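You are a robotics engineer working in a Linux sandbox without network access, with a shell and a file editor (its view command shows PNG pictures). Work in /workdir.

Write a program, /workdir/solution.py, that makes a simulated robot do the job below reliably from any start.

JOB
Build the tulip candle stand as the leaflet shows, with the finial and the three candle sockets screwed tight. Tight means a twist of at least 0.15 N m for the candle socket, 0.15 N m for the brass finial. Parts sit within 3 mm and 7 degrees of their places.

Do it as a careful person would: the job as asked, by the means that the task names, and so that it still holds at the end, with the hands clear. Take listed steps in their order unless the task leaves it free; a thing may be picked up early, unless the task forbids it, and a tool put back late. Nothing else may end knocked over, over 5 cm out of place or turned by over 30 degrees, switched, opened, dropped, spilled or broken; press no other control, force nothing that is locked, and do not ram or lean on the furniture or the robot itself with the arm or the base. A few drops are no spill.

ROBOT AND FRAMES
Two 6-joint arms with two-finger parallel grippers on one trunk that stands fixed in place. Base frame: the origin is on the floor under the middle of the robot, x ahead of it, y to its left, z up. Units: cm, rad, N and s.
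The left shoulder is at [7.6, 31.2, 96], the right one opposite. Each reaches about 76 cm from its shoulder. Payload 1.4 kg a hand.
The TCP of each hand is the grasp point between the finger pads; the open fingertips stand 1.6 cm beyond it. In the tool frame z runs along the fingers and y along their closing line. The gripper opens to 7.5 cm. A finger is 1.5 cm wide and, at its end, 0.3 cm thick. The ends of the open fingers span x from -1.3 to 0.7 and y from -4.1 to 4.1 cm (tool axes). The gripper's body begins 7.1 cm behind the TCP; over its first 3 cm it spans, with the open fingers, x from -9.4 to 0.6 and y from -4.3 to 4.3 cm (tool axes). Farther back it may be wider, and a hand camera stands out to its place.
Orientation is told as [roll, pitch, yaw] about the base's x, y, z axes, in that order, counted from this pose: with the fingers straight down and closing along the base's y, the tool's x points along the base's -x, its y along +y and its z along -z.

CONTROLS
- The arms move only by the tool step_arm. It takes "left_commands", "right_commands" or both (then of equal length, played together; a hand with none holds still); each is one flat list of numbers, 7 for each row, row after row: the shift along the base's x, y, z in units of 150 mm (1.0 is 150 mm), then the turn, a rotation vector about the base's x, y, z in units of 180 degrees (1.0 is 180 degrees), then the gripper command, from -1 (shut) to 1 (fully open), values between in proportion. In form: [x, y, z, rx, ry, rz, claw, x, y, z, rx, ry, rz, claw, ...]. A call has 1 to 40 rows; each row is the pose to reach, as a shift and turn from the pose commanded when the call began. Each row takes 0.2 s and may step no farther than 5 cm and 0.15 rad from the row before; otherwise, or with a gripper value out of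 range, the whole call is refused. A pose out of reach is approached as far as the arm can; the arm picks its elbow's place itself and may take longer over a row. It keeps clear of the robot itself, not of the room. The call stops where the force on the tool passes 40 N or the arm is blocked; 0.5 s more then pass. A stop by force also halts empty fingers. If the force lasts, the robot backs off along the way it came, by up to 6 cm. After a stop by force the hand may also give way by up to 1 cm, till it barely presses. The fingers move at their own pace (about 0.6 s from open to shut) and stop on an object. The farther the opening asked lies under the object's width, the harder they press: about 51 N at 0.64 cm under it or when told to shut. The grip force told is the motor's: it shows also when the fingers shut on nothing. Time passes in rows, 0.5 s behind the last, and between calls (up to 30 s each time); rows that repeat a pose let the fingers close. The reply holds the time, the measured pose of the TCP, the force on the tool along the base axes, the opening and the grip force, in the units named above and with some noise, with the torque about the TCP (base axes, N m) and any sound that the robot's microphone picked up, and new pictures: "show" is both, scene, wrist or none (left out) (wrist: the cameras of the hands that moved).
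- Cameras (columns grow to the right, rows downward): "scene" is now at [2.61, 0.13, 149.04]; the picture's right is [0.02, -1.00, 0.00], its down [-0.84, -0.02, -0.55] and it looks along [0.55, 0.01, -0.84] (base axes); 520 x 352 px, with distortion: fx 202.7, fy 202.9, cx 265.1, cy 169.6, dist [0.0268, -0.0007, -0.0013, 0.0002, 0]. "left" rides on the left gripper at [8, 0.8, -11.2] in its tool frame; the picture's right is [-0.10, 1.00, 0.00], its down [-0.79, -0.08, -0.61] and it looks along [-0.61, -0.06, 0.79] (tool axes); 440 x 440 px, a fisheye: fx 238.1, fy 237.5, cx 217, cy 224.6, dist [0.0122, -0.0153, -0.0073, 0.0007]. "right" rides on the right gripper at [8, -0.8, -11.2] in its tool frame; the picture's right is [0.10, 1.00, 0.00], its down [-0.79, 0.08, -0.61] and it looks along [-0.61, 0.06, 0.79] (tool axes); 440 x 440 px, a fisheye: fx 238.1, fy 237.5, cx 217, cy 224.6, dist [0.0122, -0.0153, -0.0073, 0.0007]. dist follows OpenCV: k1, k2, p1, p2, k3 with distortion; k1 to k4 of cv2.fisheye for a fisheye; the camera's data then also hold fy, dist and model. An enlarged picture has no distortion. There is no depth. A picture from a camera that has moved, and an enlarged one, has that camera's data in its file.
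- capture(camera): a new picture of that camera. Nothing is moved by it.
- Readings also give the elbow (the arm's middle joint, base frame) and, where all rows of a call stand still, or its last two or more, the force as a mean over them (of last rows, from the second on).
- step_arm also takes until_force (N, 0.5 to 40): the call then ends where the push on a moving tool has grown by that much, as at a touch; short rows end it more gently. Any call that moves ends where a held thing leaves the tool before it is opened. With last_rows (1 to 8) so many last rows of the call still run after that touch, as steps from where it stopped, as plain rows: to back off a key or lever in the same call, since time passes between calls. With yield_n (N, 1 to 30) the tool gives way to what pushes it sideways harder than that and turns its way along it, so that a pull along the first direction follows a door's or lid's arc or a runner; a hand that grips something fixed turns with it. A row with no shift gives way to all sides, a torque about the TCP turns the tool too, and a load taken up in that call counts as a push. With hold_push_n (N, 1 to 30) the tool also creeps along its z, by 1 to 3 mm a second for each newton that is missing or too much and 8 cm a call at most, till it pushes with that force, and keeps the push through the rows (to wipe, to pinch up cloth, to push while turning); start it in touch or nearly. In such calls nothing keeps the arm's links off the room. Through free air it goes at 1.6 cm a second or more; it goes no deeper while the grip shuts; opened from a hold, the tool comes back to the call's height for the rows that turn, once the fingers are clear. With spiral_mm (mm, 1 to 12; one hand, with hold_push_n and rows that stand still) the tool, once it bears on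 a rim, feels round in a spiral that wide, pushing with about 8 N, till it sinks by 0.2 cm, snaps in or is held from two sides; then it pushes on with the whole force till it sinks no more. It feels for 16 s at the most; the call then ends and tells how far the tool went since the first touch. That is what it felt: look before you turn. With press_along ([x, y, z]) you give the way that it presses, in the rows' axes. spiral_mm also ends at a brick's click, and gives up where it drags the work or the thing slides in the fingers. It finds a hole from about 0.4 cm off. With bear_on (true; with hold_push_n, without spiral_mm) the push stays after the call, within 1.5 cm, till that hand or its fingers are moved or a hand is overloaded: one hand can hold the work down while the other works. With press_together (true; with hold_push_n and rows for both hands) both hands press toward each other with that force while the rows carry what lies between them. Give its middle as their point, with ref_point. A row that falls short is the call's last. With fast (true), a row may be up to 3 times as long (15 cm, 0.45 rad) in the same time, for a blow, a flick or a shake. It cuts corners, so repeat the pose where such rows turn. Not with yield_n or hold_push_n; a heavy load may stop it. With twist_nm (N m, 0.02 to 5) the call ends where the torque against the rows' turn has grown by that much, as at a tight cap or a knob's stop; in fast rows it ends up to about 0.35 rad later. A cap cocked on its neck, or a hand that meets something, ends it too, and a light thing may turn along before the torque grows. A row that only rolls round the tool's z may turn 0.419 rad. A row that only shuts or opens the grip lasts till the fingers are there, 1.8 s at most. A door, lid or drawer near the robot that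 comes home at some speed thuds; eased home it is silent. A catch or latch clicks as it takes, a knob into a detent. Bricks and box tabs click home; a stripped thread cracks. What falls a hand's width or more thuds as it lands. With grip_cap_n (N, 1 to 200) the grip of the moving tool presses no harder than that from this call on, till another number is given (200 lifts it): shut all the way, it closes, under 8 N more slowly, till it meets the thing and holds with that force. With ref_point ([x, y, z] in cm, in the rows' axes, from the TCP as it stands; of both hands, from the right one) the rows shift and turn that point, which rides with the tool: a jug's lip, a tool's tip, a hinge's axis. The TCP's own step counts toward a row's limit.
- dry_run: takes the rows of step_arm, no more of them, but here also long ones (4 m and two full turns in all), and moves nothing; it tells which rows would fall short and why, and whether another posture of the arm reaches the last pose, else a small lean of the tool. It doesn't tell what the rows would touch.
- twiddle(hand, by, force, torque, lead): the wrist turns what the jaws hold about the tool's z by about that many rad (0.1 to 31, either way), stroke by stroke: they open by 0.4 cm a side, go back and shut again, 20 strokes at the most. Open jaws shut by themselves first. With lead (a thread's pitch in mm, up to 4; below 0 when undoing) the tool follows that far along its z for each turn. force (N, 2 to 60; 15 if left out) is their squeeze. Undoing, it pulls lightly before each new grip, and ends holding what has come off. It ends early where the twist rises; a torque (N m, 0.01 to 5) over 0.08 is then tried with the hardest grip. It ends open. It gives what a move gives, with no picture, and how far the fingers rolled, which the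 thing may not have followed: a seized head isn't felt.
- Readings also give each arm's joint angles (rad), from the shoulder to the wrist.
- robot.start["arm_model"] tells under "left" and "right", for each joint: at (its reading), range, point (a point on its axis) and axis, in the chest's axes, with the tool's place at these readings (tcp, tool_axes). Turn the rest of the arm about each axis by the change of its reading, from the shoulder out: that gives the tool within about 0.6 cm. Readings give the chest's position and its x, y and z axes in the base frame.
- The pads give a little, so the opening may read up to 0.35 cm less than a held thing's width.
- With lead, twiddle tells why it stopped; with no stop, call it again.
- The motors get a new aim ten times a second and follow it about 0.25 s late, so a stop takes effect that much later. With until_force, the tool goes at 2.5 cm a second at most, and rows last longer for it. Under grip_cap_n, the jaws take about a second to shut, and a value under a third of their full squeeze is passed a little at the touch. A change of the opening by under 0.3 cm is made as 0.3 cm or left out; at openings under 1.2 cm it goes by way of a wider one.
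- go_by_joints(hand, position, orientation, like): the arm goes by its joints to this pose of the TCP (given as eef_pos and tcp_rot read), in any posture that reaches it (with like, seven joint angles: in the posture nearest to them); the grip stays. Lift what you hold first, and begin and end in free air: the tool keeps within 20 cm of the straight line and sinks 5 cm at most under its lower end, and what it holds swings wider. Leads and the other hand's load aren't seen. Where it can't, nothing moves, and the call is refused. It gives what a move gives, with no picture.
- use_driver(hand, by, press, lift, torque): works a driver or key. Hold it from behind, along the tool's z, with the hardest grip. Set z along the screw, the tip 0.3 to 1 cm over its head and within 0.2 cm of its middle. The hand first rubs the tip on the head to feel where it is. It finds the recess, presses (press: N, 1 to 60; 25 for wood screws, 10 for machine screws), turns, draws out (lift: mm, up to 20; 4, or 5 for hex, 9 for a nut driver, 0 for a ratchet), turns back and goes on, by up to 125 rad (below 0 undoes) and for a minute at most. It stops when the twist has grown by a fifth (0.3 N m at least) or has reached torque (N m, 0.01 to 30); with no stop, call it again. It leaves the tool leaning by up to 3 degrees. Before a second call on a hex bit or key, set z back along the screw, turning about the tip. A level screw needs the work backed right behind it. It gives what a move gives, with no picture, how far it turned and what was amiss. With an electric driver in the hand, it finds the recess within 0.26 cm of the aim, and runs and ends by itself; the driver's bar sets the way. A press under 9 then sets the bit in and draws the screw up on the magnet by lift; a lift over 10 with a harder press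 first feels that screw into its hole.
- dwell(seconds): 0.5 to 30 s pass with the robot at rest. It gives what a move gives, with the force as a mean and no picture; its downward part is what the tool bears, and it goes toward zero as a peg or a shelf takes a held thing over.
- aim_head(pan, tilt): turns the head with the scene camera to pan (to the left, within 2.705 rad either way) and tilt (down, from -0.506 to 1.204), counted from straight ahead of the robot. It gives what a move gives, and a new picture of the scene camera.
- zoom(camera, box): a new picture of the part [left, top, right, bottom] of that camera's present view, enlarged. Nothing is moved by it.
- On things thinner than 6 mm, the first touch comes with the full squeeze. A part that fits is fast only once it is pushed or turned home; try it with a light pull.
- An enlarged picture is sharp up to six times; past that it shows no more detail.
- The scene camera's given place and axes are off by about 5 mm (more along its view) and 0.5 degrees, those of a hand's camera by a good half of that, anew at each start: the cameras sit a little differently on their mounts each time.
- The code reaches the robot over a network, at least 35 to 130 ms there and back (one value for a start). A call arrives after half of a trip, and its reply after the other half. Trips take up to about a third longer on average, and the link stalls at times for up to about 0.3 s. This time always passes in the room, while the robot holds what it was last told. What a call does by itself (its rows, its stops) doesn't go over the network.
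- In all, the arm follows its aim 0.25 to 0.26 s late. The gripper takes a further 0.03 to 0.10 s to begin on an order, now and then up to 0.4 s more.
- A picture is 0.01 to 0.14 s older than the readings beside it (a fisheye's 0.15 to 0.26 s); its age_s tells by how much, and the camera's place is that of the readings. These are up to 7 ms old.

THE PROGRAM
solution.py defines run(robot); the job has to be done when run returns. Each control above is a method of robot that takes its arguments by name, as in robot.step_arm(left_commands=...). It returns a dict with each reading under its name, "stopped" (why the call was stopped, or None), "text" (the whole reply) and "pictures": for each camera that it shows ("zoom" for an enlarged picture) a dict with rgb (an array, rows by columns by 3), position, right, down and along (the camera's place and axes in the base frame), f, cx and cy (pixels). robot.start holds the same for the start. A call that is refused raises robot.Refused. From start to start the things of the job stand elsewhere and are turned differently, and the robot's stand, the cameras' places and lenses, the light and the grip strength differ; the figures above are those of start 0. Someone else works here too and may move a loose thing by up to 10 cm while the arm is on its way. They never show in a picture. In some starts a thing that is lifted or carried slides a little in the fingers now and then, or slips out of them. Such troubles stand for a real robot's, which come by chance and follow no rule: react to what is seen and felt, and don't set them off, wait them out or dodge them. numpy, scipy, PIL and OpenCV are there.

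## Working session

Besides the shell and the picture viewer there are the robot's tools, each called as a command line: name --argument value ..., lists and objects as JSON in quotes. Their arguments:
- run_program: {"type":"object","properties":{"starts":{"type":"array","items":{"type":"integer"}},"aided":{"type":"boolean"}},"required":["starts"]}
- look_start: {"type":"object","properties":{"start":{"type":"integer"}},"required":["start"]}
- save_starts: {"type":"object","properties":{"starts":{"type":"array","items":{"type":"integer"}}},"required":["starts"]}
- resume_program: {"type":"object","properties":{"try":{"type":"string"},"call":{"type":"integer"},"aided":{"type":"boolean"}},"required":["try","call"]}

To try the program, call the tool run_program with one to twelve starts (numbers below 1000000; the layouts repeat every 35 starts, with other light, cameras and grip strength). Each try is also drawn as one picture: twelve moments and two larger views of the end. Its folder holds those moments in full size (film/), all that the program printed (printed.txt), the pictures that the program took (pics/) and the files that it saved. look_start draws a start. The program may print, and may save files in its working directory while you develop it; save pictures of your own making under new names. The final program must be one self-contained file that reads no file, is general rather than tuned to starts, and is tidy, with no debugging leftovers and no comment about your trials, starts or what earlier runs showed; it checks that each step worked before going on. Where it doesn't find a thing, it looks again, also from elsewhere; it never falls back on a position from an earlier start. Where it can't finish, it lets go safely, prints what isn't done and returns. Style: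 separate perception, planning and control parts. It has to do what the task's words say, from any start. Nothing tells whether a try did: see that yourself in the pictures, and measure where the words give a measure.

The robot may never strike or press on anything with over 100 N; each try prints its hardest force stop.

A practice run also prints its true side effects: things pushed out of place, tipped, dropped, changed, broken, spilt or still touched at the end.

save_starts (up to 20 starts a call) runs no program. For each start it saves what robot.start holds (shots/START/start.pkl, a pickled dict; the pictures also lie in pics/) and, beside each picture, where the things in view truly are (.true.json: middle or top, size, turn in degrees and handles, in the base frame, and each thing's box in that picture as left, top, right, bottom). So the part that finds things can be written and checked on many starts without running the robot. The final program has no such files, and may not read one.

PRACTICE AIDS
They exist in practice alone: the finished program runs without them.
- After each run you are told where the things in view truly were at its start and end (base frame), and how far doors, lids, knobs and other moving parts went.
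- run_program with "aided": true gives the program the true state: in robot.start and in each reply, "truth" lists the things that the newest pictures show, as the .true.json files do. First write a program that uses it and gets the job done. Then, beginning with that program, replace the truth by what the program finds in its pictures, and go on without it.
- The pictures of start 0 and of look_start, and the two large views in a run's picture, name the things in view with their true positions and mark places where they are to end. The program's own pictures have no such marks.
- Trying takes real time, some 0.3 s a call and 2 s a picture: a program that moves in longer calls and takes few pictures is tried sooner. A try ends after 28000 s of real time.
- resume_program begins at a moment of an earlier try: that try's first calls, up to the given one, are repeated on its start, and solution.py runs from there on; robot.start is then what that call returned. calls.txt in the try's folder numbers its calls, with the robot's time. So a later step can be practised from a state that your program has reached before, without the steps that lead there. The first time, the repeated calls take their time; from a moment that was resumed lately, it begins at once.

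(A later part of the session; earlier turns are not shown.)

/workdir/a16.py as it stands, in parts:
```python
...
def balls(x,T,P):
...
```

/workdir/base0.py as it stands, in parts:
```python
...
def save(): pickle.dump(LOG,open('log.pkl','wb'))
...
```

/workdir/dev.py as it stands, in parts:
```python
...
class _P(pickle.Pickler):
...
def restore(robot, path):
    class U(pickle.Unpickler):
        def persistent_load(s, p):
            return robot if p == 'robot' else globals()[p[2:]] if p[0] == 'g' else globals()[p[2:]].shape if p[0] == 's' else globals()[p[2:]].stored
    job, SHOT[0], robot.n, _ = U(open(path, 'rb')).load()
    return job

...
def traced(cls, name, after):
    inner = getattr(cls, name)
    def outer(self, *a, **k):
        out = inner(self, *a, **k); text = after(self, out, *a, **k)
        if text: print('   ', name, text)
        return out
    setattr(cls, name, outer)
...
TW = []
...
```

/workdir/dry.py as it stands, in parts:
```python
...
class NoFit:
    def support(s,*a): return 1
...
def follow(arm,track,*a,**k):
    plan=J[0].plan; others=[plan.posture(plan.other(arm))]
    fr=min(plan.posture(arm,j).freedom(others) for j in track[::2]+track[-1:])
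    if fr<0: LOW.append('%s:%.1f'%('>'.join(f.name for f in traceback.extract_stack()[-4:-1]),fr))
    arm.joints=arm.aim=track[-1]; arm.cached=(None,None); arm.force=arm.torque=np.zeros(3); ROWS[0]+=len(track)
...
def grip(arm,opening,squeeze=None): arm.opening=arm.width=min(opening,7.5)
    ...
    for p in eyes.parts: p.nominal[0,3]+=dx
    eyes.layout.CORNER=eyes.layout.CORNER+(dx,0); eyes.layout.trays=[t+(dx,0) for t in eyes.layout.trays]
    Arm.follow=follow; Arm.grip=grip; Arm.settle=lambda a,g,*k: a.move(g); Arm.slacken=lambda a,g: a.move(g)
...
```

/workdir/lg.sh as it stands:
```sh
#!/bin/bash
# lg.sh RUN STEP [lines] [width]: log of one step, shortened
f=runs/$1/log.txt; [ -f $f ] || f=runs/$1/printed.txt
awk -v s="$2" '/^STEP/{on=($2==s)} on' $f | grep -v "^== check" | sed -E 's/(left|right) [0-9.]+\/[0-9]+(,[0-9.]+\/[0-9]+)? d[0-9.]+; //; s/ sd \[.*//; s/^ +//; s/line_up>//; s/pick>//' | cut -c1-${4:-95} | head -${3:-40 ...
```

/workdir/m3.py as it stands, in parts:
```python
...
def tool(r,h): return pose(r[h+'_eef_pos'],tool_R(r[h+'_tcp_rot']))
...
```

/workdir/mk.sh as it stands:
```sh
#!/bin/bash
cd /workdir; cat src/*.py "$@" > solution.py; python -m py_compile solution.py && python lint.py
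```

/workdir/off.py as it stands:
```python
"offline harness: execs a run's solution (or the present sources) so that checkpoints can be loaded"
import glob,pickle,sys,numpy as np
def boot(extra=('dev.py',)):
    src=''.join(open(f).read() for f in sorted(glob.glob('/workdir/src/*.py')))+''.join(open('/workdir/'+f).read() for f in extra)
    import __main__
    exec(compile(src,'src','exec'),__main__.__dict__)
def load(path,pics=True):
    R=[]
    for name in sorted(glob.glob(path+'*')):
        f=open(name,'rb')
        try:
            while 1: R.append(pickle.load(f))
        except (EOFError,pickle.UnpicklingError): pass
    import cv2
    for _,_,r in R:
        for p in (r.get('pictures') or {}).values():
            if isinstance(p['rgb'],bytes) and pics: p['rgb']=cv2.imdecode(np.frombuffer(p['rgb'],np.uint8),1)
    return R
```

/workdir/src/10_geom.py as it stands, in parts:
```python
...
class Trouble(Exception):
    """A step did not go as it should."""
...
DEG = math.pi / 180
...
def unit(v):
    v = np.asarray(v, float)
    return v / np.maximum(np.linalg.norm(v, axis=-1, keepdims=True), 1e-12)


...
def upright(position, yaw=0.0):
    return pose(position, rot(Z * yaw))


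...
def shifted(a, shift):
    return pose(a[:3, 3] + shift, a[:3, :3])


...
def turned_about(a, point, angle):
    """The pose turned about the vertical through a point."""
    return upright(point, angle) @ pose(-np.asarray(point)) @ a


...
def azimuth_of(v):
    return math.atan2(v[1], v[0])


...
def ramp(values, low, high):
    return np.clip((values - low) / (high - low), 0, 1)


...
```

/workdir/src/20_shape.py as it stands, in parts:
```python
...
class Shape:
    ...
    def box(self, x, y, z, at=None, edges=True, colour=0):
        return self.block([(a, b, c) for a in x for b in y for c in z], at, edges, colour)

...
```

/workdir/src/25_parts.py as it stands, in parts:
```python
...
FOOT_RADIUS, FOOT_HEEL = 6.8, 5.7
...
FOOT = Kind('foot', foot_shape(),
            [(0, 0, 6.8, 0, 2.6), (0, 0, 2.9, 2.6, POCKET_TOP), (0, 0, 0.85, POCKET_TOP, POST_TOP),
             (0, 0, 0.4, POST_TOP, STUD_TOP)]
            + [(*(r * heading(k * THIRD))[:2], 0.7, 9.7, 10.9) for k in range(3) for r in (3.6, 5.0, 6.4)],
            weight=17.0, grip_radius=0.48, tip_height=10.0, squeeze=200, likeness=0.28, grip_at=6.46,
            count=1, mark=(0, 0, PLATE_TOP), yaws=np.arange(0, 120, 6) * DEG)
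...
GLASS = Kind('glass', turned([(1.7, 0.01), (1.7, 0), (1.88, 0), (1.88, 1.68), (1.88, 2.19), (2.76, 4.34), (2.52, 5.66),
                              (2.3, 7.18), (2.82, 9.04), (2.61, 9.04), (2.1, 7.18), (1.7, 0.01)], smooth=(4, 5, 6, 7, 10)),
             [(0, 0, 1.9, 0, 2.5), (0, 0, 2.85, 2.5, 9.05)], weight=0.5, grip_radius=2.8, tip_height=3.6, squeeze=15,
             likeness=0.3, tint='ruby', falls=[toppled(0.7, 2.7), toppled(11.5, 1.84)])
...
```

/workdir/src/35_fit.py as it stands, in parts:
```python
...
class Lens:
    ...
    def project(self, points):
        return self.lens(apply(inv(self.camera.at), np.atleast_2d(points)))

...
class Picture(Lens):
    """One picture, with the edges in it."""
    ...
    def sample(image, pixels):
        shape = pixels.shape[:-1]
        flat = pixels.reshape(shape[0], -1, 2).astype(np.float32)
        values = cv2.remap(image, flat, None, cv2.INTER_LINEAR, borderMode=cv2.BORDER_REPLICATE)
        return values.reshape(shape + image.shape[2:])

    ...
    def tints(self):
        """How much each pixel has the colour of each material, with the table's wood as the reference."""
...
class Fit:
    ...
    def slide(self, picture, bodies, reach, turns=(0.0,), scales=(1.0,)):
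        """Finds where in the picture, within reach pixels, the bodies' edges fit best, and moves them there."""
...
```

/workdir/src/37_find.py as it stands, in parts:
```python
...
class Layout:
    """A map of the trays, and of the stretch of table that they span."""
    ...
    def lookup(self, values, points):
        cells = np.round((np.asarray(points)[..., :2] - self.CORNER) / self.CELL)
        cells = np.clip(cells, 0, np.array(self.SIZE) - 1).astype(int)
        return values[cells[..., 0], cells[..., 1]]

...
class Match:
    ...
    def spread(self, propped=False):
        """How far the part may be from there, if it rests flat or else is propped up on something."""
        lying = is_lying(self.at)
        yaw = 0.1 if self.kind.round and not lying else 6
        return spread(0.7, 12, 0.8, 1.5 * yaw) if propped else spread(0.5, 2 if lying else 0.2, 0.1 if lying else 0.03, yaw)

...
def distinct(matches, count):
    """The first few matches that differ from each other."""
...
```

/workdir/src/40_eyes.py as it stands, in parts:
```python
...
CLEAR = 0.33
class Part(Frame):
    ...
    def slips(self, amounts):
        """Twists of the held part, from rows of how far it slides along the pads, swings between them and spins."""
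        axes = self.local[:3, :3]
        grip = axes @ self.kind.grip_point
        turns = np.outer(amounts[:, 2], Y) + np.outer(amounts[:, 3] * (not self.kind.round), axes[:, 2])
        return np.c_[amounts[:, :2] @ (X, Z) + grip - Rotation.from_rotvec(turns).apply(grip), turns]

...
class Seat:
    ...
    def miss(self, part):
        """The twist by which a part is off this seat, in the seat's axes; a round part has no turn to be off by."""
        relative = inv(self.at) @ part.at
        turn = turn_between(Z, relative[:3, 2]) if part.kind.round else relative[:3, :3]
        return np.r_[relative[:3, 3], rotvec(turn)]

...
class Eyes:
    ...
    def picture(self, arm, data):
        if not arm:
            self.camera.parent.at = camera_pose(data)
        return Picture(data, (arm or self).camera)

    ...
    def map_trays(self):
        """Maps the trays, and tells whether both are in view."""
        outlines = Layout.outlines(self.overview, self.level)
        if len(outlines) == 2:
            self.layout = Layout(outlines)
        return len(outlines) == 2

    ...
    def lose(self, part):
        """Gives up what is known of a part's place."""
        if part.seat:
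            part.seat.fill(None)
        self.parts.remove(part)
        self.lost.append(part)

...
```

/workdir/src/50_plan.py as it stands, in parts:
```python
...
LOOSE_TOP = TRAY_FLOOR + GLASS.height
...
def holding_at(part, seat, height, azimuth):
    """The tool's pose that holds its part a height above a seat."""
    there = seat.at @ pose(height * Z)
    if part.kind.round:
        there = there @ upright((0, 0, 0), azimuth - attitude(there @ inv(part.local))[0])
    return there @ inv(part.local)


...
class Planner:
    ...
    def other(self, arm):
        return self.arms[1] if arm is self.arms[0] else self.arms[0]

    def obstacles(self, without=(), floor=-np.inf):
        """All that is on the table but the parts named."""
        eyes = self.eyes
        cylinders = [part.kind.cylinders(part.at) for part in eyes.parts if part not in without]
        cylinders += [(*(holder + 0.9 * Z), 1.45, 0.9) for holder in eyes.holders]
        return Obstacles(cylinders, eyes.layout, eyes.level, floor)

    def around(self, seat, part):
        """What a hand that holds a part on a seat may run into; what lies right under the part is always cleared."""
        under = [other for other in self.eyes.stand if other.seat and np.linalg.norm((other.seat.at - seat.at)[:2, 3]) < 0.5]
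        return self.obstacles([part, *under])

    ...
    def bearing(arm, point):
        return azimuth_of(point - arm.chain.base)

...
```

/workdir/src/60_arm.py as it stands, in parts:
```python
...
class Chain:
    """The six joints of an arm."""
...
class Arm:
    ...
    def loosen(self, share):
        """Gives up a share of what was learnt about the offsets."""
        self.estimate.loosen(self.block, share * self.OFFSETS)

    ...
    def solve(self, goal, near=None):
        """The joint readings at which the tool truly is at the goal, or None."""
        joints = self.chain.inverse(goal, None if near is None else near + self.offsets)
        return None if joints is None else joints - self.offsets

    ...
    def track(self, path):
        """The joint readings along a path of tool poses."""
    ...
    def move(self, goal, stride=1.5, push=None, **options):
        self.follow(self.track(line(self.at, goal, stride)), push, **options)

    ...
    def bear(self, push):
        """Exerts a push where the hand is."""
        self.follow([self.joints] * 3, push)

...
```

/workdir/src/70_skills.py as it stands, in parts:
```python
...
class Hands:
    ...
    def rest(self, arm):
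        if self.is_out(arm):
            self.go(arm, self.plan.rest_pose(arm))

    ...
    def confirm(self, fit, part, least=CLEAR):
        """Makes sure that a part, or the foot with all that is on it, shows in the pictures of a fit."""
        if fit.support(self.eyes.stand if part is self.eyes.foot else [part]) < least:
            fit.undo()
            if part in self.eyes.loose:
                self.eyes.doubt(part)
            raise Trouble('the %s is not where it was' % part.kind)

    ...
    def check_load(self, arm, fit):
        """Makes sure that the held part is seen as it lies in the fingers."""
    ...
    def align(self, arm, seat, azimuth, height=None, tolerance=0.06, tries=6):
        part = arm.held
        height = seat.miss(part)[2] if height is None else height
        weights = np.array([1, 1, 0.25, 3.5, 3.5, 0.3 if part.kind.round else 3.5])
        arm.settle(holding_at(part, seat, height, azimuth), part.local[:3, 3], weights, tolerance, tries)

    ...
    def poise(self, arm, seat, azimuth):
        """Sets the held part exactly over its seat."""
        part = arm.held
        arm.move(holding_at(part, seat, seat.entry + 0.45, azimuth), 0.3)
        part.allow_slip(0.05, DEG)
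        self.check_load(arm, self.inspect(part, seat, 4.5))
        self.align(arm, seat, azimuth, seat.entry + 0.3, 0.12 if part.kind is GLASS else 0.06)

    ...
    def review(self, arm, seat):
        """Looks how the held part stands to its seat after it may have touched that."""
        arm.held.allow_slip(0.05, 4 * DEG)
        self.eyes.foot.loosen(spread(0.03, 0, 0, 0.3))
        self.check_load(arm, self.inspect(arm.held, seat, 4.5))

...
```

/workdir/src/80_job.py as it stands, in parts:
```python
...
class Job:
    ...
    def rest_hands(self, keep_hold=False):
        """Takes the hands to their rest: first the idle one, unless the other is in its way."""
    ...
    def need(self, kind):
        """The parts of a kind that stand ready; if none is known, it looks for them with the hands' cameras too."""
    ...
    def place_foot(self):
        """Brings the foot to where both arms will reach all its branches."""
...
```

```bash
cd /workdir; cat ed.py | head -30; ./ed.py <<'E'
@@@ 10_
<<<<
def lean_of(a):
====
def box_gaps(beyond):
    """Distances from a box, from how far points lie beyond its faces along the last axis."""
    return np.linalg.norm(np.maximum(beyond, 0), axis=-1) + np.minimum(beyond.max(axis=-1), 0)


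def lean_of(a):
>>>>
@@@ 25_
<<<<
TRAY_FLOOR, RIM_TOP = 0.6, 1.7
====
TRAY_FLOOR, RIM_TOP, RIM_WIDTH = 0.6, 1.7, 1.1
>>>>
@@@ 37_
<<<<
    def __init__(self, outlines):
....
class Match:
====
    def __init__(self, outlines):
        self.outlines = sorted(outlines, key=lambda corners: -corners[:, 1].mean())
        self.trays = [corners.mean(axis=0) for corners in self.outlines]
        self.places = [np.mean(self.trays, axis=0), *self.trays]
        self.bounds = ConvexHull(np.vstack(outlines)).equations

    @classmethod
    def floors(cls, picture, level):
        """The corners of the two largest patches in a picture that look like the floors of trays."""
        cells = np.stack(np.meshgrid(*map(np.arange, cls.SIZE), indexing='ij'), axis=2).reshape(-1, 2)
        pixels = picture.project(np.c_[cls.CORNER + cls.CELL * cells, np.full(len(cells), level + 1.0)])
        grey = (Picture.sample(picture.tints['tray'], pixels.reshape(*cls.SIZE, 2)) > 0.6).astype(np.uint8)
        grey = cv2.morphologyEx(grey, cv2.MORPH_OPEN, np.ones((2, 2), np.uint8))
        patches = cv2.findContours(grey, cv2.RETR_EXTERNAL, cv2.CHAIN_APPROX_SIMPLE)[0]
        boxes = [cv2.minAreaRect(patch) for patch in sorted(patches, key=cv2.contourArea, reverse=True)]
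        floors = [cls.CORNER + cls.CELL * cv2.boxPoints(box)[:, ::-1] for box in boxes
                  if 18 < min(box[1]) * cls.CELL and max(box[1]) * cls.CELL < 42]
        return [corners for corners in floors if 28 < corners[:, 0].mean() < 66][:2]

    def on_tray(self, points):
        """How far points lie within the crest of a tray's rim; outside of it that is below zero."""
        gaps = []
        for middle, corners in zip(self.trays, self.outlines):
            sides = np.diff(corners[:3], axis=0)
            halves = (np.linalg.norm(sides, axis=1) + RIM_WIDTH) / 2
            gaps.append(box_gaps(np.abs((points[..., :2] - middle) @ unit(sides).T) - halves))
        return -np.minimum(*gaps)

    def within(self, points):
        """How far points lie within the stretch that the trays span."""
        return -np.max(points[..., :2] @ self.bounds[:, :2].T + self.bounds[:, 2], axis=-1)

    def ground(self, points):
        """How high above the table a thing stands at these points."""
        return TRAY_FLOOR * ramp(self.on_tray(points), -1.0, 1.0)

    def room(self, points):
        """How far these points are from the trays and from where the table may end."""
        return np.minimum(-self.on_tray(points), self.within(points) + 2.7)


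>>>>
<<<<
layout.lookup(layout.within, spots - mark)
====
layout.within(spots - mark)
>>>>
@@@ 40_
<<<<
        outlines = Layout.outlines(self.overview, self.level)
====
        outlines = Layout.floors(self.overview, self.level)
>>>>
<<<<
        """Many twists by which the held part may have slipped, from small to large."""
....
    def allow_slip(
====
        """Many twists by which the held part may have slipped, from small to large; half of them slide far down."""
        random = np.random.default_rng(0)
        twists = self.slips(random.laplace(size=(count, 4)) * (0.25, 0.25, 5 * DEG, 6 * DEG))
        slides = random.uniform(0, self.kind.height - self.kind.tip_height, count // 2)
        twists[::2, :3] -= np.outer(slides, self.parent.at[2, :3])
        return twists

>>>>
<<<<
    def big_slips(self, count=4000):
====
    def big_slips(self, count=7000):
>>>>
<<<<
                lost[i].rivals = distinct(standing[:1] + rivals, 7) if self.background else []
====
                lost[i].rivals = distinct(standing[:1] + rivals, 7) if self.background and lost[i] is not self.foot else []
>>>>
<<<<
    def survey(self):
====
    def find_stand(self, picture):
        """Finds the stand again, which may have been pushed or turned; a bare foot that does not show is given up."""
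        before, nominal, trials = self.estimate.save(), self.foot.nominal, []
        for turn in sorted(range(-56, 57, 8), key=abs):
            self.estimate.restore(before)
            self.foot.nominal = nominal @ upright((0, 0, 0), turn * DEG)
            self.foot.loosen(spread(4, 0, 0, 3))
            trials.append((self.fit([picture], self.stand).support(self.stand), self.foot.nominal, self.estimate.save()))
            if trials[-1][0] > 0.52:
                break
        support, self.foot.nominal, state = max(trials, key=lambda trial: trial[0])
        self.estimate.restore(state)
        if support < CLEAR:
            self.foot.nominal = nominal
            self.estimate.restore(before)
            if self.stand == [self.foot]:
                self.lose(self.foot)

    def survey(self):
>>>>
<<<<
            self.foot.loosen(spread(4, 0, 0, 3))
            fit = self.fit(pictures[:1], self.stand)
....
        fit = self.fit(pictures, self.loose)
====
            self.find_stand(pictures[0])
>>>>
<<<<
fit.support([part]) < 0.2]
====
fit.support([part]) < CLEAR]
>>>>
@@@ 50_
<<<<
    balls += [(-4.4, 0, z, 3.4) for z in (-13, -17)]
====
    balls += [(-9, y, -7.5, 0.7) for y in np.linspace(-4.2, 4.2, 7)]
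    balls += [(-4.4, 0, z, 3.4) for z in (-13, -17)]
>>>>
<<<<
def box_gaps(beyond):
....
class Posture:
====
>>>>
<<<<
    """Things as upright cylinders, a floor, and the trays' rims, which are known too roughly to rule a fingertip out."""
====
    """Things as upright cylinders, a floor, and the trays' rims."""
>>>>
<<<<
        inward, height = self.layout.lookup(self.layout.on_tray, balls), balls[:, 2] - self.level
....
        return float(np.min(np.min([things, rims
====
        height = balls[:, 2] - self.level
        rims = box_gaps(np.c_[np.abs(self.layout.on_tray(balls)) - RIM_WIDTH / 2 + 0.2, height - RIM_TOP])
>>>>
<<<<
    def overhead(self, arm, tool, lift):
....
    def hover(self, seat):
====
    def overhead(self, arm, tool, kind):
        """The tool's pose that grips a kind of part, lifted till it would clear any loose part or as far as there is room."""
        room, clear, height = self.obstacles(), self.eyes.level + LOOSE_TOP + 2.5 - tool[2, 3], kind.lift
        while height < clear and self.ease(arm, [shifted(tool, (height + 1) * Z)], kind.opening, room) > 0.05:
            height += 1
        return shifted(tool, height * Z)

>>>>
<<<<
    def ease(self, arm, poses, opening, room):
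        """How comfortable a set of tool poses is: 1 at best, under 0 when out of reach or in the way of something."""
        joints, worst, others = None, 1.0, [self.resting[self.other(arm)]]
        for at in poses:
            joints = arm.solve(at, joints)
====
    def ease(self, arm, poses, opening, room, lift=0.0):
        """How comfortable some tool poses are, up to a lift above them: 1 at best, under 0 when out of reach or of room."""
        joints, worst, others = None, 1.0, [self.resting[self.other(arm)]]
        for at, height in product(poses, np.linspace(0, lift, 1 + math.ceil(lift / 2.5))):
            joints = arm.solve(shifted(at, height * Z), joints)
>>>>
<<<<
    def comfort(self, arm, tools, heights, opening, room, lead=0.0):
        """For each tool pose, how well an arm manages it at some heights above; it likes to point a lead past its bearing."""
====
    def comfort(self, arm, tools, lift, opening, room, lead=0.0):
        """For each tool pose, how well an arm manages it and a lift from it; it likes to point a lead past its bearing."""
>>>>
<<<<
self.ease(arm, [shifted(tool, h * Z) for h in heights], opening, room) if
====
self.ease(arm, [tool], opening, room, lift) if
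>>>>
<<<<
tools, (0, kind.lift), kind.opening, room)
====
tools, kind.lift, kind.opening, room)
>>>>
<<<<
tools, (0, max(self.hover(seat), kind.lift)), kind.opening,
====
tools, max(self.hover(seat), kind.lift), kind.opening,
>>>>
<<<<
        scores = self.comfort(arm, [holding_at(part, seat, 0, a) for a in azimuths], (0, self.hover(seat)), part.kind.opening,
                              self.around(seat, part), 0.7 * part.kind.screws)
====
        tools = [holding_at(part, seat, 0, azimuth) for azimuth in azimuths]
        scores = self.comfort(arm, tools, self.hover(seat), part.kind.opening, self.around(seat, part), 0.7 * part.kind.screws)
>>>>
<<<<
layout.lookup(layout.on_tray, spots) > part.kind.size + 1.5]
====
layout.on_tray(spots) > part.kind.size + 2]
>>>>
<<<<
self.ease(arm, [tool, shifted(tool, part.kind.lift * Z)], part.kind.opening, room) > 0.05
====
self.ease(arm, [tool], part.kind.opening, room, part.kind.lift) > 0.05
>>>>
<<<<
        """How awkward the cups are to reach when the foot stands at these places."""
====
        """How awkward the cups are to reach, and how far they hang over the trays, when the foot stands at these places."""
>>>>
<<<<
        cost = 0
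        for arm, easy in
====
        cost = np.maximum(self.eyes.layout.on_tray(cups).max(axis=1) + 4.5, 0) ** 2
        for arm, easy in
>>>>
<<<<
    def choose_tow(self, foot, room_at):
====
    def choose_tow(self):
>>>>
<<<<
        centre, yaw = foot.at[:2, 3], azimuth_of(foot.at[:3, 0])
====
        foot, room_at = self.eyes.foot, self.eyes.layout.room
        centre, yaw = foot.at[:2, 3], azimuth_of(foot.at[:3, 0])
>>>>
<<<<
min(FOOT_RADIUS + 1.5, room_at
====
min(FOOT_RADIUS + 1.0, room_at
>>>>
<<<<
self.ease(arm, [tool, shifted(tool, 1.2 * Z)], kind.opening, room) > 0.1 for
====
self.ease(arm, [tool], kind.opening, room, 1.2) > 0.1 for
>>>>
@@@ 60_
<<<<
    STRAIGHTEST_ELBOW = 0.45
====
    ELBOW_RANGE = 0.45, 2.82
>>>>
<<<<
        self.limits[2, 0] = self.STRAIGHTEST_ELBOW
====
        self.limits[2] = self.ELBOW_RANGE
>>>>
<<<<
[0.0022, 0.0008,
====
[0.0024, 0.0008,
>>>>
@@@ 70_
<<<<
STROKE_TWIST, TIGHT_TWIST, FIRM_SQUEEZE, PROOF_TURN = 0.22, 0.28, 48, 15 * DEG
====
FREE_TWIST, STROKE_TWIST, TIGHT_TWIST, FIRM_SQUEEZE = 0.12, 0.22, 0.32, 48
>>>>
<<<<
        arm.opening = opening or arm.opening
====
        if opening and not arm.held:
            arm.opening = opening
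>>>>
<<<<
self.plan.overhead(arm, goal(), lift), kind.opening)
====
self.plan.overhead(arm, goal(), kind), kind.opening)
>>>>
<<<<
    def approach(self, arm, part, goal, lift):
        """Brings the open fingers straight down round a part; goal tells the tool's pose from where the part is seen."""
        kind = part.kind
====
    def approach(self, arm, part, goal):
        """Brings the open fingers straight down round a part; goal tells the tool's pose from where the part is seen."""
        kind, lift = part.kind, part.kind.lift
>>>>
<<<<
part.yaw + turn, tilt), kind.lift)
====
part.yaw + turn, tilt))
>>>>
<<<<
foot.yaw + math.pi, tilt), 3.5)
====
foot.yaw + math.pi, tilt))
>>>>
<<<<
            self.confirm(fit, part, 0.25)

    def inspect(
====
            self.confirm(fit, part)

    def inspect(
>>>>
<<<<
        for attempt in range(4):
            for height in [stop
....
    def let_go(
====
        for _ in range(5):
            before = seat.miss(part)[2]
            for height in [stop for stop in stops if end + 0.4 < stop < before] + [end]:
                arm.move(shifted(arm.at, (height - seat.miss(part)[2]) * Z), 0.25, arm.bearing_force)
                if seat.miss(part)[2] > height + 0.45:
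                    break
                if part.kind is GLASS and height == 3.3:
                    self.check_load(arm, self.inspect(part, seat, 5.5))
                if height > end:
                    self.align(arm, seat, azimuth, None, 0.09, 2)
            arm.bear(-2.0 * Z)
            self.review(arm, seat)
            aside, height = np.hypot(*seat.miss(part)[:2]), seat.miss(part)[2]
            if aside < 0.3 and height < end + (0.2 if part.kind.screws else 0.3):
                return
            if aside < 0.2 and height < min(before - 0.2, seat.entry - 0.45) and part.kind is not GLASS:
                continue
            arm.move(shifted(arm.at, (seat.entry + 0.9 - height) * Z), 0.3)
            self.poise(arm, seat, azimuth)
        raise Trouble('the %s does not go on its place' % part.kind)

>>>>
<<<<
    def is_tight(self, arm, seat):
....
    def start_thread(
====
    def tighten(self, arm, seat, angle):
        """Turns the firmly gripped part on in small steps while it resists; tells what is left of an angle, or None if tight.

        It is tight if the twist at rest rises high, or stays up as the pads slide.
        """
        start, twists = arm.at, []
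        for turn in np.arange(2.5 * DEG, min(angle, 50 * DEG), 2.5 * DEG):
            arm.follow(arm.track([turned_about(start, seat.at[:3, 3], -turn)]), -1.5 * Z)
            twists.append(arm.torque[2])
            if twists[-1] > TIGHT_TWIST or len(twists) >= 8 and min(twists[-5:]) > STROKE_TWIST:
                return None
            if len(twists) >= 6 and max(twists[-2:]) < FREE_TWIST:
                break
        arm.grip(0, seat.kind.squeeze)
        return angle - turn

>>>>
<<<<
            tight = home and self.is_tight(arm, seat)
            home = tight or self.turn(arm, seat, angle - home * PROOF_TURN)
            arm.bear(0 * Z)
            arm.grip(kind.opening)
            if tight:
====
            left = self.tighten(arm, seat, angle) if home else angle
            home = left is None or self.turn(arm, seat, left)
            arm.bear(0 * Z)
            arm.grip(kind.opening)
            if left is None:
>>>>
<<<<
        home = tight = False
====
        home = False
>>>>
@@@ 80_
<<<<
            tow = self.plan.choose_tow(self.eyes.foot, self.eyes.layout.room)
            if tow:
                self.hands.rest(self.plan.other(tow[0]))
                self.hands.tow(*tow)
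====
            tow = self.plan.choose_tow()
            if tow is None:
                return
            if any(arm.held for arm in self.arms):
                self.rest_hands()
            self.hands.rest(self.plan.other(tow[0]))
            self.hands.tow(*tow)
>>>>
<<<<
        self.need(FOOT)
        if seat.part and kind.screws:
====
        if len(self.eyes.stand) < 2:
            self.place_foot()
        if seat.part and kind.screws:
>>>>
<<<<
max(tilt, 20 * DEG)), kind.lift)
====
max(tilt, 20 * DEG)))
>>>>
E
grep -n "lift" src/25_parts.py; grep -n "is_tight\|Layout.outlines\|choose_tow" dev.py dry.py x9.py
```

```text
#!/usr/bin/env python
"""ed.py < patch.  Blocks:  @@@ file / <<<< / old / ==== / new / >>>>   ('....' line in old = everything between). Bad blocks are saved to failed.patch"""
import sys,re,glob
text=sys.stdin.read(); path=None; bad=[]
for m in re.finditer(r'^@@@ (\S+)\n|^<<<<\n(.*?)^====\n(.*?)^>>>>\n',text,re.S|re.M):
    if m.group(1): path=(glob.glob('/workdir/src/%s*'%m.group(1)) or ['/workdir/'+m.group(1)])[0]; continue
    old,new=m.group(2),m.group(3); s=open(path).read()
    try:
        if '....\n' in old:
            head,tail=old.split('....\n'); tail=tail.rstrip('\n'); head=head.rstrip('\n'); assert s.count(head)==1,'head x%d'%s.count(head)
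            a=s.index(head); b=s.index(tail,a+len(head)) if tail else len(s)
            s=s[:a]+new+s[b:]
        else:
            if s.count(old)!=1: old,new=old.rstrip('\n'),new.rstrip('\n')
            assert s.count(old)==1,'x%d'%s.count(old); s=s.replace(old,new)
        open(path,'w').write(s)
    except (AssertionError,ValueError) as e:
        print('FAILED',path,e,repr(old[:70])); bad.append('@@@ %s\n%s'%(path.split('/')[-1],m.group(0)))
open('/workdir/failed.patch','w').write(''.join(bad))
67:        self.lift = max(3.5, self.height - tip_height + 0.6)
dev.py:104:traced(Hands, 'is_tight', lambda s, out, arm, seat: '%s T %s w %.2f miss %.1f' % (out, TW[-6:], arm.width, 10 * seat.miss(seat.part)[2]))
dev.py:109:traced(Planner, 'choose_tow', lambda s, out, *a: out and '%s %s' % (out[0].side, [(F(p[:2, 3]), round(azimuth_of(p[:3, 0]) / DEG)) for p in out[2][::6]]))
```

```bash
cd /workdir; ./ed.py <<'E'
@@@ 25_
<<<<
        self.lift = max(3.5, self.height - tip_height + 0.6)
====
        gripped = np.linalg.norm(self.bulk[:, :2] - (grip_at, 0), axis=1) < 0.5
        self.lift = max(3.5, self.bulk[gripped, 4].max() - tip_height + 0.6)
>>>>
@@@ dev.py
<<<<
traced(Hands, 'is_tight', lambda s, out, arm, seat: '%s T %s w %.2f miss %.1f' % (out, TW[-6:], arm.width, 10 * seat.miss(seat.part)[2]))
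====
traced(Hands, 'clasp', lambda *a: TW.clear())
traced(Hands, 'tighten', lambda s, out, arm, seat, angle: '%s T %s w %.2f miss %.1f' % ('TIGHT' if out is None else 'free', TW, arm.width, 10 * seat.miss(seat.part)[2]))
>>>>
<<<<
    return job

TRACED
====
    if not hasattr(job.eyes.layout, 'bounds'):
        job.eyes.map_trays()
        for arm in job.arms: arm.chain.limits[2] = Chain.ELBOW_RANGE
    return job

TRACED
>>>>
<<<<
TRACED = 'survey need
====
TRACED = 'find_stand survey need
>>>>
E
sed -i 's/eyes.layout.CORNER=eyes.layout.CORNER+(dx,0); eyes.layout.trays=\[t+(dx,0) for t in eyes.layout.trays\]/eyes.layout=Layout([c+(dx,0) for c in eyes.layout.outlines])/' dry.py
./mk.sh dev.py; python replay.py 023_start77 pan1 12 | cut -c1-190
```

```text
unused globals ['COUNT', 'REC', 'os', 'things', 'time']
unused members ['colour', 'last', 'np', 'persistent_id']
unknown attrs ['apply', 'as_euler', 'as_matrix', 'as_rotvec', 'default_rng', 'equations', 'from_euler', 'from_matrix', 'from_rotvec', 'fromarray', 'laplace', 'uniform']
long lines 22
== checkpoint pan1 at call 403
STEP pan1 clock 0 [35.2  0.4 88.1]
    choose_fetch right at [ 34.7 -30.7  74.5] tilt 30 az -50
  #99 approach>check_round: right 0.58/172 d0.1; glass 0.68/342 d1.1; glass 0.67/237 d1.3; glass 0.64/444 d1.0; pan 0.59/364 d0.7; pan 0.61/369 d0.8; pan 0.61/372 d1.2; socket 0.67/177 d0.8;
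  #100 pick>approach: right 0.70/149 d0.0; glass 0.75/182 d0.7; pan 0.64/159 d0.7; pan 0.55/333 d0.4; pan 0.59/367 d0.7
  #101 pick>approach: right 0.77/149 d0.0; glass 0.65/91 d1.9; pan 0.55/362 d2.1; pan 0.46/366 d1.5; pan 0.43/143 d1.2
  #102 pick>approach: right 0.68/102 d0.1; pan 0.54/362 d1.5
    clasp w 5.61 sq 20
  #103 pick: right 0.53/96 d0.0; pan 0.06/337 d1.7
  #104 pick retry: right 0.53/96 d0.0; pan 0.21/362 d24.7
Trouble: the wax pan is not where it was
  #105 survey>find_stand: foot 0.43/392 d1.4; branch 0.14/198 d1.5; branch 0.02/196 d1.7; branch 0.05/197 d1.3; disc 0.71/171 d1.6; finial 0.52/163 d1.7
  #106 survey>find_stand: foot 0.49/374 d1.3; branch 0.23/200 d2.6; branch 0.22/195 d3.4; branch 0.16/200 d1.2; disc 0.71/171 d1.5; finial 0.53/163 d1.7
  #107 survey>find_stand: foot 0.42/390 d1.4; branch 0.14/197 d1.6; branch 0.01/196 d2.1; branch 0.04/198 d1.2; disc 0.71/171 d1.6; finial 0.53/162 d1.7
  #108 survey>find_stand: foot 0.59/369 d1.3; branch 0.47/202 d2.5; branch 0.64/194 d2.5; branch 0.60/202 d1.5; disc 0.68/170 d1.4; finial 0.51/160 d1.3
  #109 survey: glass 0.00/0,0.00/0,0.74/446 d0.2; glass 0.00/0,0.00/0,0.73/447 d0.2; glass 0.00/0,0.00/0,0.73/444 d0.2; pan 0.72/326,0.00/0,0.70/373 d0.1; pan 0.56/85,0.00/0,0.67/374 d0.1; s
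    survey lost [] foot [28.5 -4.5 74. ]
done 10.31795597076416
```

```bash
cd /workdir; time python replay.py 023_start88 glass3 6 | cut -c1-150; ./lg.sh 023_start88 glass2 12 120
```

```text
== checkpoint glass3 at call 1058
STEP glass3 clock 0 [ 33.8 -11.7  88.3]
    choose_fetch right at [ 51.3 -40.3  74.5] tilt 30 az -10
  #212 approach>check_round: right 0.74/166 d0.0; glass 0.68/446 d10.7
  #213 pick>approach: right 0.79/112 d0.0; glass 0.64/442 d0.8
  #214 pick>approach: right 0.79/163 d0.0; glass 0.66/437 d1.6
    clasp w 5.43 sq 15
done 1.9561448097229004
STEP glass2 clock 2140 [28.9  1.8 88.3]
choose_fetch right at [ 42.5 -40.6  74.5] tilt 30 az -20
#201 approach>check_round: glass 0.72/336 d8.4; glass 0.66/445 d7.3
#202 approach: glass 0.70/231 d0.8; glass 0.63/444 d0.6
#203 approach: glass 0.68/230 d1.7; glass 0.68/439 d1.7
clasp w 5.50 sq 15
#204 pick: glass 0.20/409 d1.4; glass 0.48/42 d0.8
#205 pick retry: glass 0.44/398 d9.2; glass 0.59/51 d0.8
#206 line_up: glass 0.31/137,0.28/238 d3.9; foot 0.67/233,0.53/23 d12.6; branch 0.64/77,0.00/0 d9.7; pan 0.59/286,0.55/2
inspect miss [-2.   9.2 96.7 -3.3  1.4  0. ]
#207 line_up retry: glass 0.75/171,0.70/264 d11.8; foot 0.67/233,0.55/26 d12.6; branch 0.64/76,0.00/0 d9.8; pan 0.56/286
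#208 poise: glass 0.75/159,0.61/254 d0.4; foot 0.71/180,0.64/20 d0.5; branch 0.57/67,0.00/0 d0.6; pan 0.60/303,0.52/225 
real	0m2.948s
user	0m3.707s
sys	0m0.187s
```

```bash
cd /workdir; python replay.py 023_start88 glass3 9 | cut -c1-150 | tail -6; python replay.py 023_start88 glass2 9 | cut -c1-150 | tail -6; (timeout 560 python dry.py 0 7 1 | grep -v "^      \|route fail" | cut -c1-420) & (timeout 560 python dry.py 0 0 2 | grep -v "^      \|route fail" | cut -c1-420); wait
```

```text
    clasp w 5.43 sq 15
  #215 pick: right 0.68/103 d0.0; glass 0.12/423 d1.1
  #216 pick retry: right 0.80/139 d0.0; glass 0.70/429 d26.0
  #217 line_up: right 0.64/64,0.65/46 d0.0; glass 0.64/221,0.81/147 d2.0; foot 0.59/338,0.00/0 d7.6; branch 0.41/45,0.00/0 d7.0; pan 0.56/288,0.70/217
    inspect miss [-10.4  16.7  57.    8.5   5.8   0. ] sd [0.2 0.3 0.2]
done 5.39067268371582
    clasp w 5.50 sq 15
  #204 pick: right 0.65/99 d0.0; glass 0.20/409 d1.2; glass 0.49/42 d0.4
  #205 pick retry: right 0.73/126 d0.0; glass 0.71/418 d19.8; glass 0.63/167 d0.2
  #206 line_up: right 0.68/30,0.00/0 d0.0; glass 0.75/170,0.70/264 d1.0; foot 0.67/232,0.55/27 d11.4; branch 0.65/75,0.00/0 d8.8; pan 0.55/286,0.56/22
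    inspect miss [-1.9  6.3 80.5 -8.2  1.1  0. ] sd [0.2 0.3 0.1]
done 6.0679357051849365
0 lost [] nearest x 36.4 15 s
The candle stand is built.
   52 s rows 3598 ['branch:l35', 'l t10 a180', 'r t30 a140', 'r t30 a140', 'r t5 a180', 'candle:l35', 'glass:r35', 'glass:r35'] []
2 lost [] nearest x 40.8 12 s
The candle stand is built.
   52 s rows 3567 ['branch:l40', 'branch:l35', 'l t20 a140', 'r t35 a140', 'r t30 a140', 'r t5 a180', 'candle:l40', 'glass:r35', 'glass:r35'] []
7 lost [] nearest x 26.3 12 s
The candle stand is built.
   66 s rows 3974 ['l t5 a180', 'r t5 a180', 'r t5 a180', 'l t5 a180'] []
1 lost [] nearest x 30.8 11 s
The candle stand is built.
   46 s rows 3809 ['locking disc:l35', 'l t5 a180', 'r t10 a180', 'r t5 a180', 'r t5 a180'] []
```

```bash
cd /workdir; ( (timeout 570 python dry.py 0 3 4 5; timeout 200 python dry.py -2 7 ; timeout 200 python dry.py -6 1 3) | grep -v "^      \|route fail" | cut -c1-320 > v/d1.txt) & ( (timeout 570 python dry.py 0 6 8 9; timeout 200 python dry.py 3 2 5 ) | grep -v "^      \|route fail" | cut -c1-320 > v/d2.txt); wait; cat v/d1.txt v/d2.txt
```

```text
3 lost [] nearest x 36.7 15 s
The candle stand is built.
   48 s rows 3597 ['l t5 a180', 'r t30 a140', 'r t25 a140', 'r t5 a180', 'glass:r35'] []
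4 lost [] nearest x 35.8 12 s
The candle stand is built.
   49 s rows 3676 ['branch:l35', 'l t15 a160', 'r t15 a160', 'r t15 a160', 'r t5 a180', 'candle:l35'] []
5 lost [] nearest x 36.3 9 s
The candle stand is built.
   41 s rows 3652 ['l t5 a180', 'r t15 a160', 'r t10 a160', 'r t5 a180'] []
7 lost [] nearest x 24.3 9 s
The candle stand is built.
   68 s rows 3979 ['l t5 a180', 'wax pan:l40', 'r t5 a180', 'r t5 a180', 'l t5 a180'] []
1 lost [] nearest x 24.8 11 s
The candle stand is built.
   63 s rows 3897 ['l t5 a180', 'wax pan:r25', 'r t5 a180', 'r t5 a180', 'candle socket:l35', 'l t20 a140'] []
3 lost [] nearest x 30.7 10 s
The candle stand is built.
   41 s rows 3817 ['l t5 a180', 'wax pan:r25', 'candle socket:r35', 'r t10 a180', 'r t10 a180', 'r t5 a180'] []
6 lost [] nearest x 41.0 14 s
The candle stand is built.
   50 s rows 3479 ['branch:l35', 'l t5 a180', 'wax pan:r35', 'wax pan:r35', 'candle socket:r40', 'r t40 a100', 'candle socket:r35', 'r t40 a120', 'r t5 a180', 'glass:r45', 'glass:r40'] []
8 lost [] nearest x 41.5 12 s
The candle stand is built.
   51 s rows 3548 ['branch:l40', 'branch:l35', 'l t25 a140', 'r t40 a140', 'r t35 a140', 'r t5 a180', 'candle:l40', 'glass:r35', 'glass:r35'] []
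9 lost [] nearest x 37.0 12 s
The candle stand is built.
   43 s rows 3629 ['branch:l35', 'l t5 a180', 'r t25 a140', 'r t20 a140', 'r t5 a180'] []
2 lost [] nearest x 43.8 12 s
The candle stand is built.
   57 s rows 3588 ['branch:l45', 'branch:None', 'l t30 a140', 'r t35 a120', 'r t35 a120', 'r t5 a180', 'candle:l45', 'glass:r40', 'glass:r40'] []
5 lost [] nearest x 39.3 9 s
The candle stand is built.
   42 s rows 3602 ['branch:l35', 'l t10 a180', 'r t20 a140', 'r t20 a140', 'r t5 a180', 'candle:l35'] []
```

```bash
cd /workdir; rm -rf old/src_024; cp -r src old/src_024; cp dev.py old/src_024/; ./mk.sh dev.py; du -sh runs; df -h /workdir | tail -1
```

```text
unused globals ['COUNT', 'REC', 'os', 'things', 'time']
unused members ['colour', 'last', 'np', 'persistent_id']
unknown attrs ['apply', 'as_euler', 'as_matrix', 'as_rotvec', 'default_rng', 'equations', 'from_euler', 'from_matrix', 'from_rotvec', 'fromarray', 'laplace', 'uniform']
long lines 22
5.4G	runs
/dev/vda        252G  7.0G   75G   9% /
```

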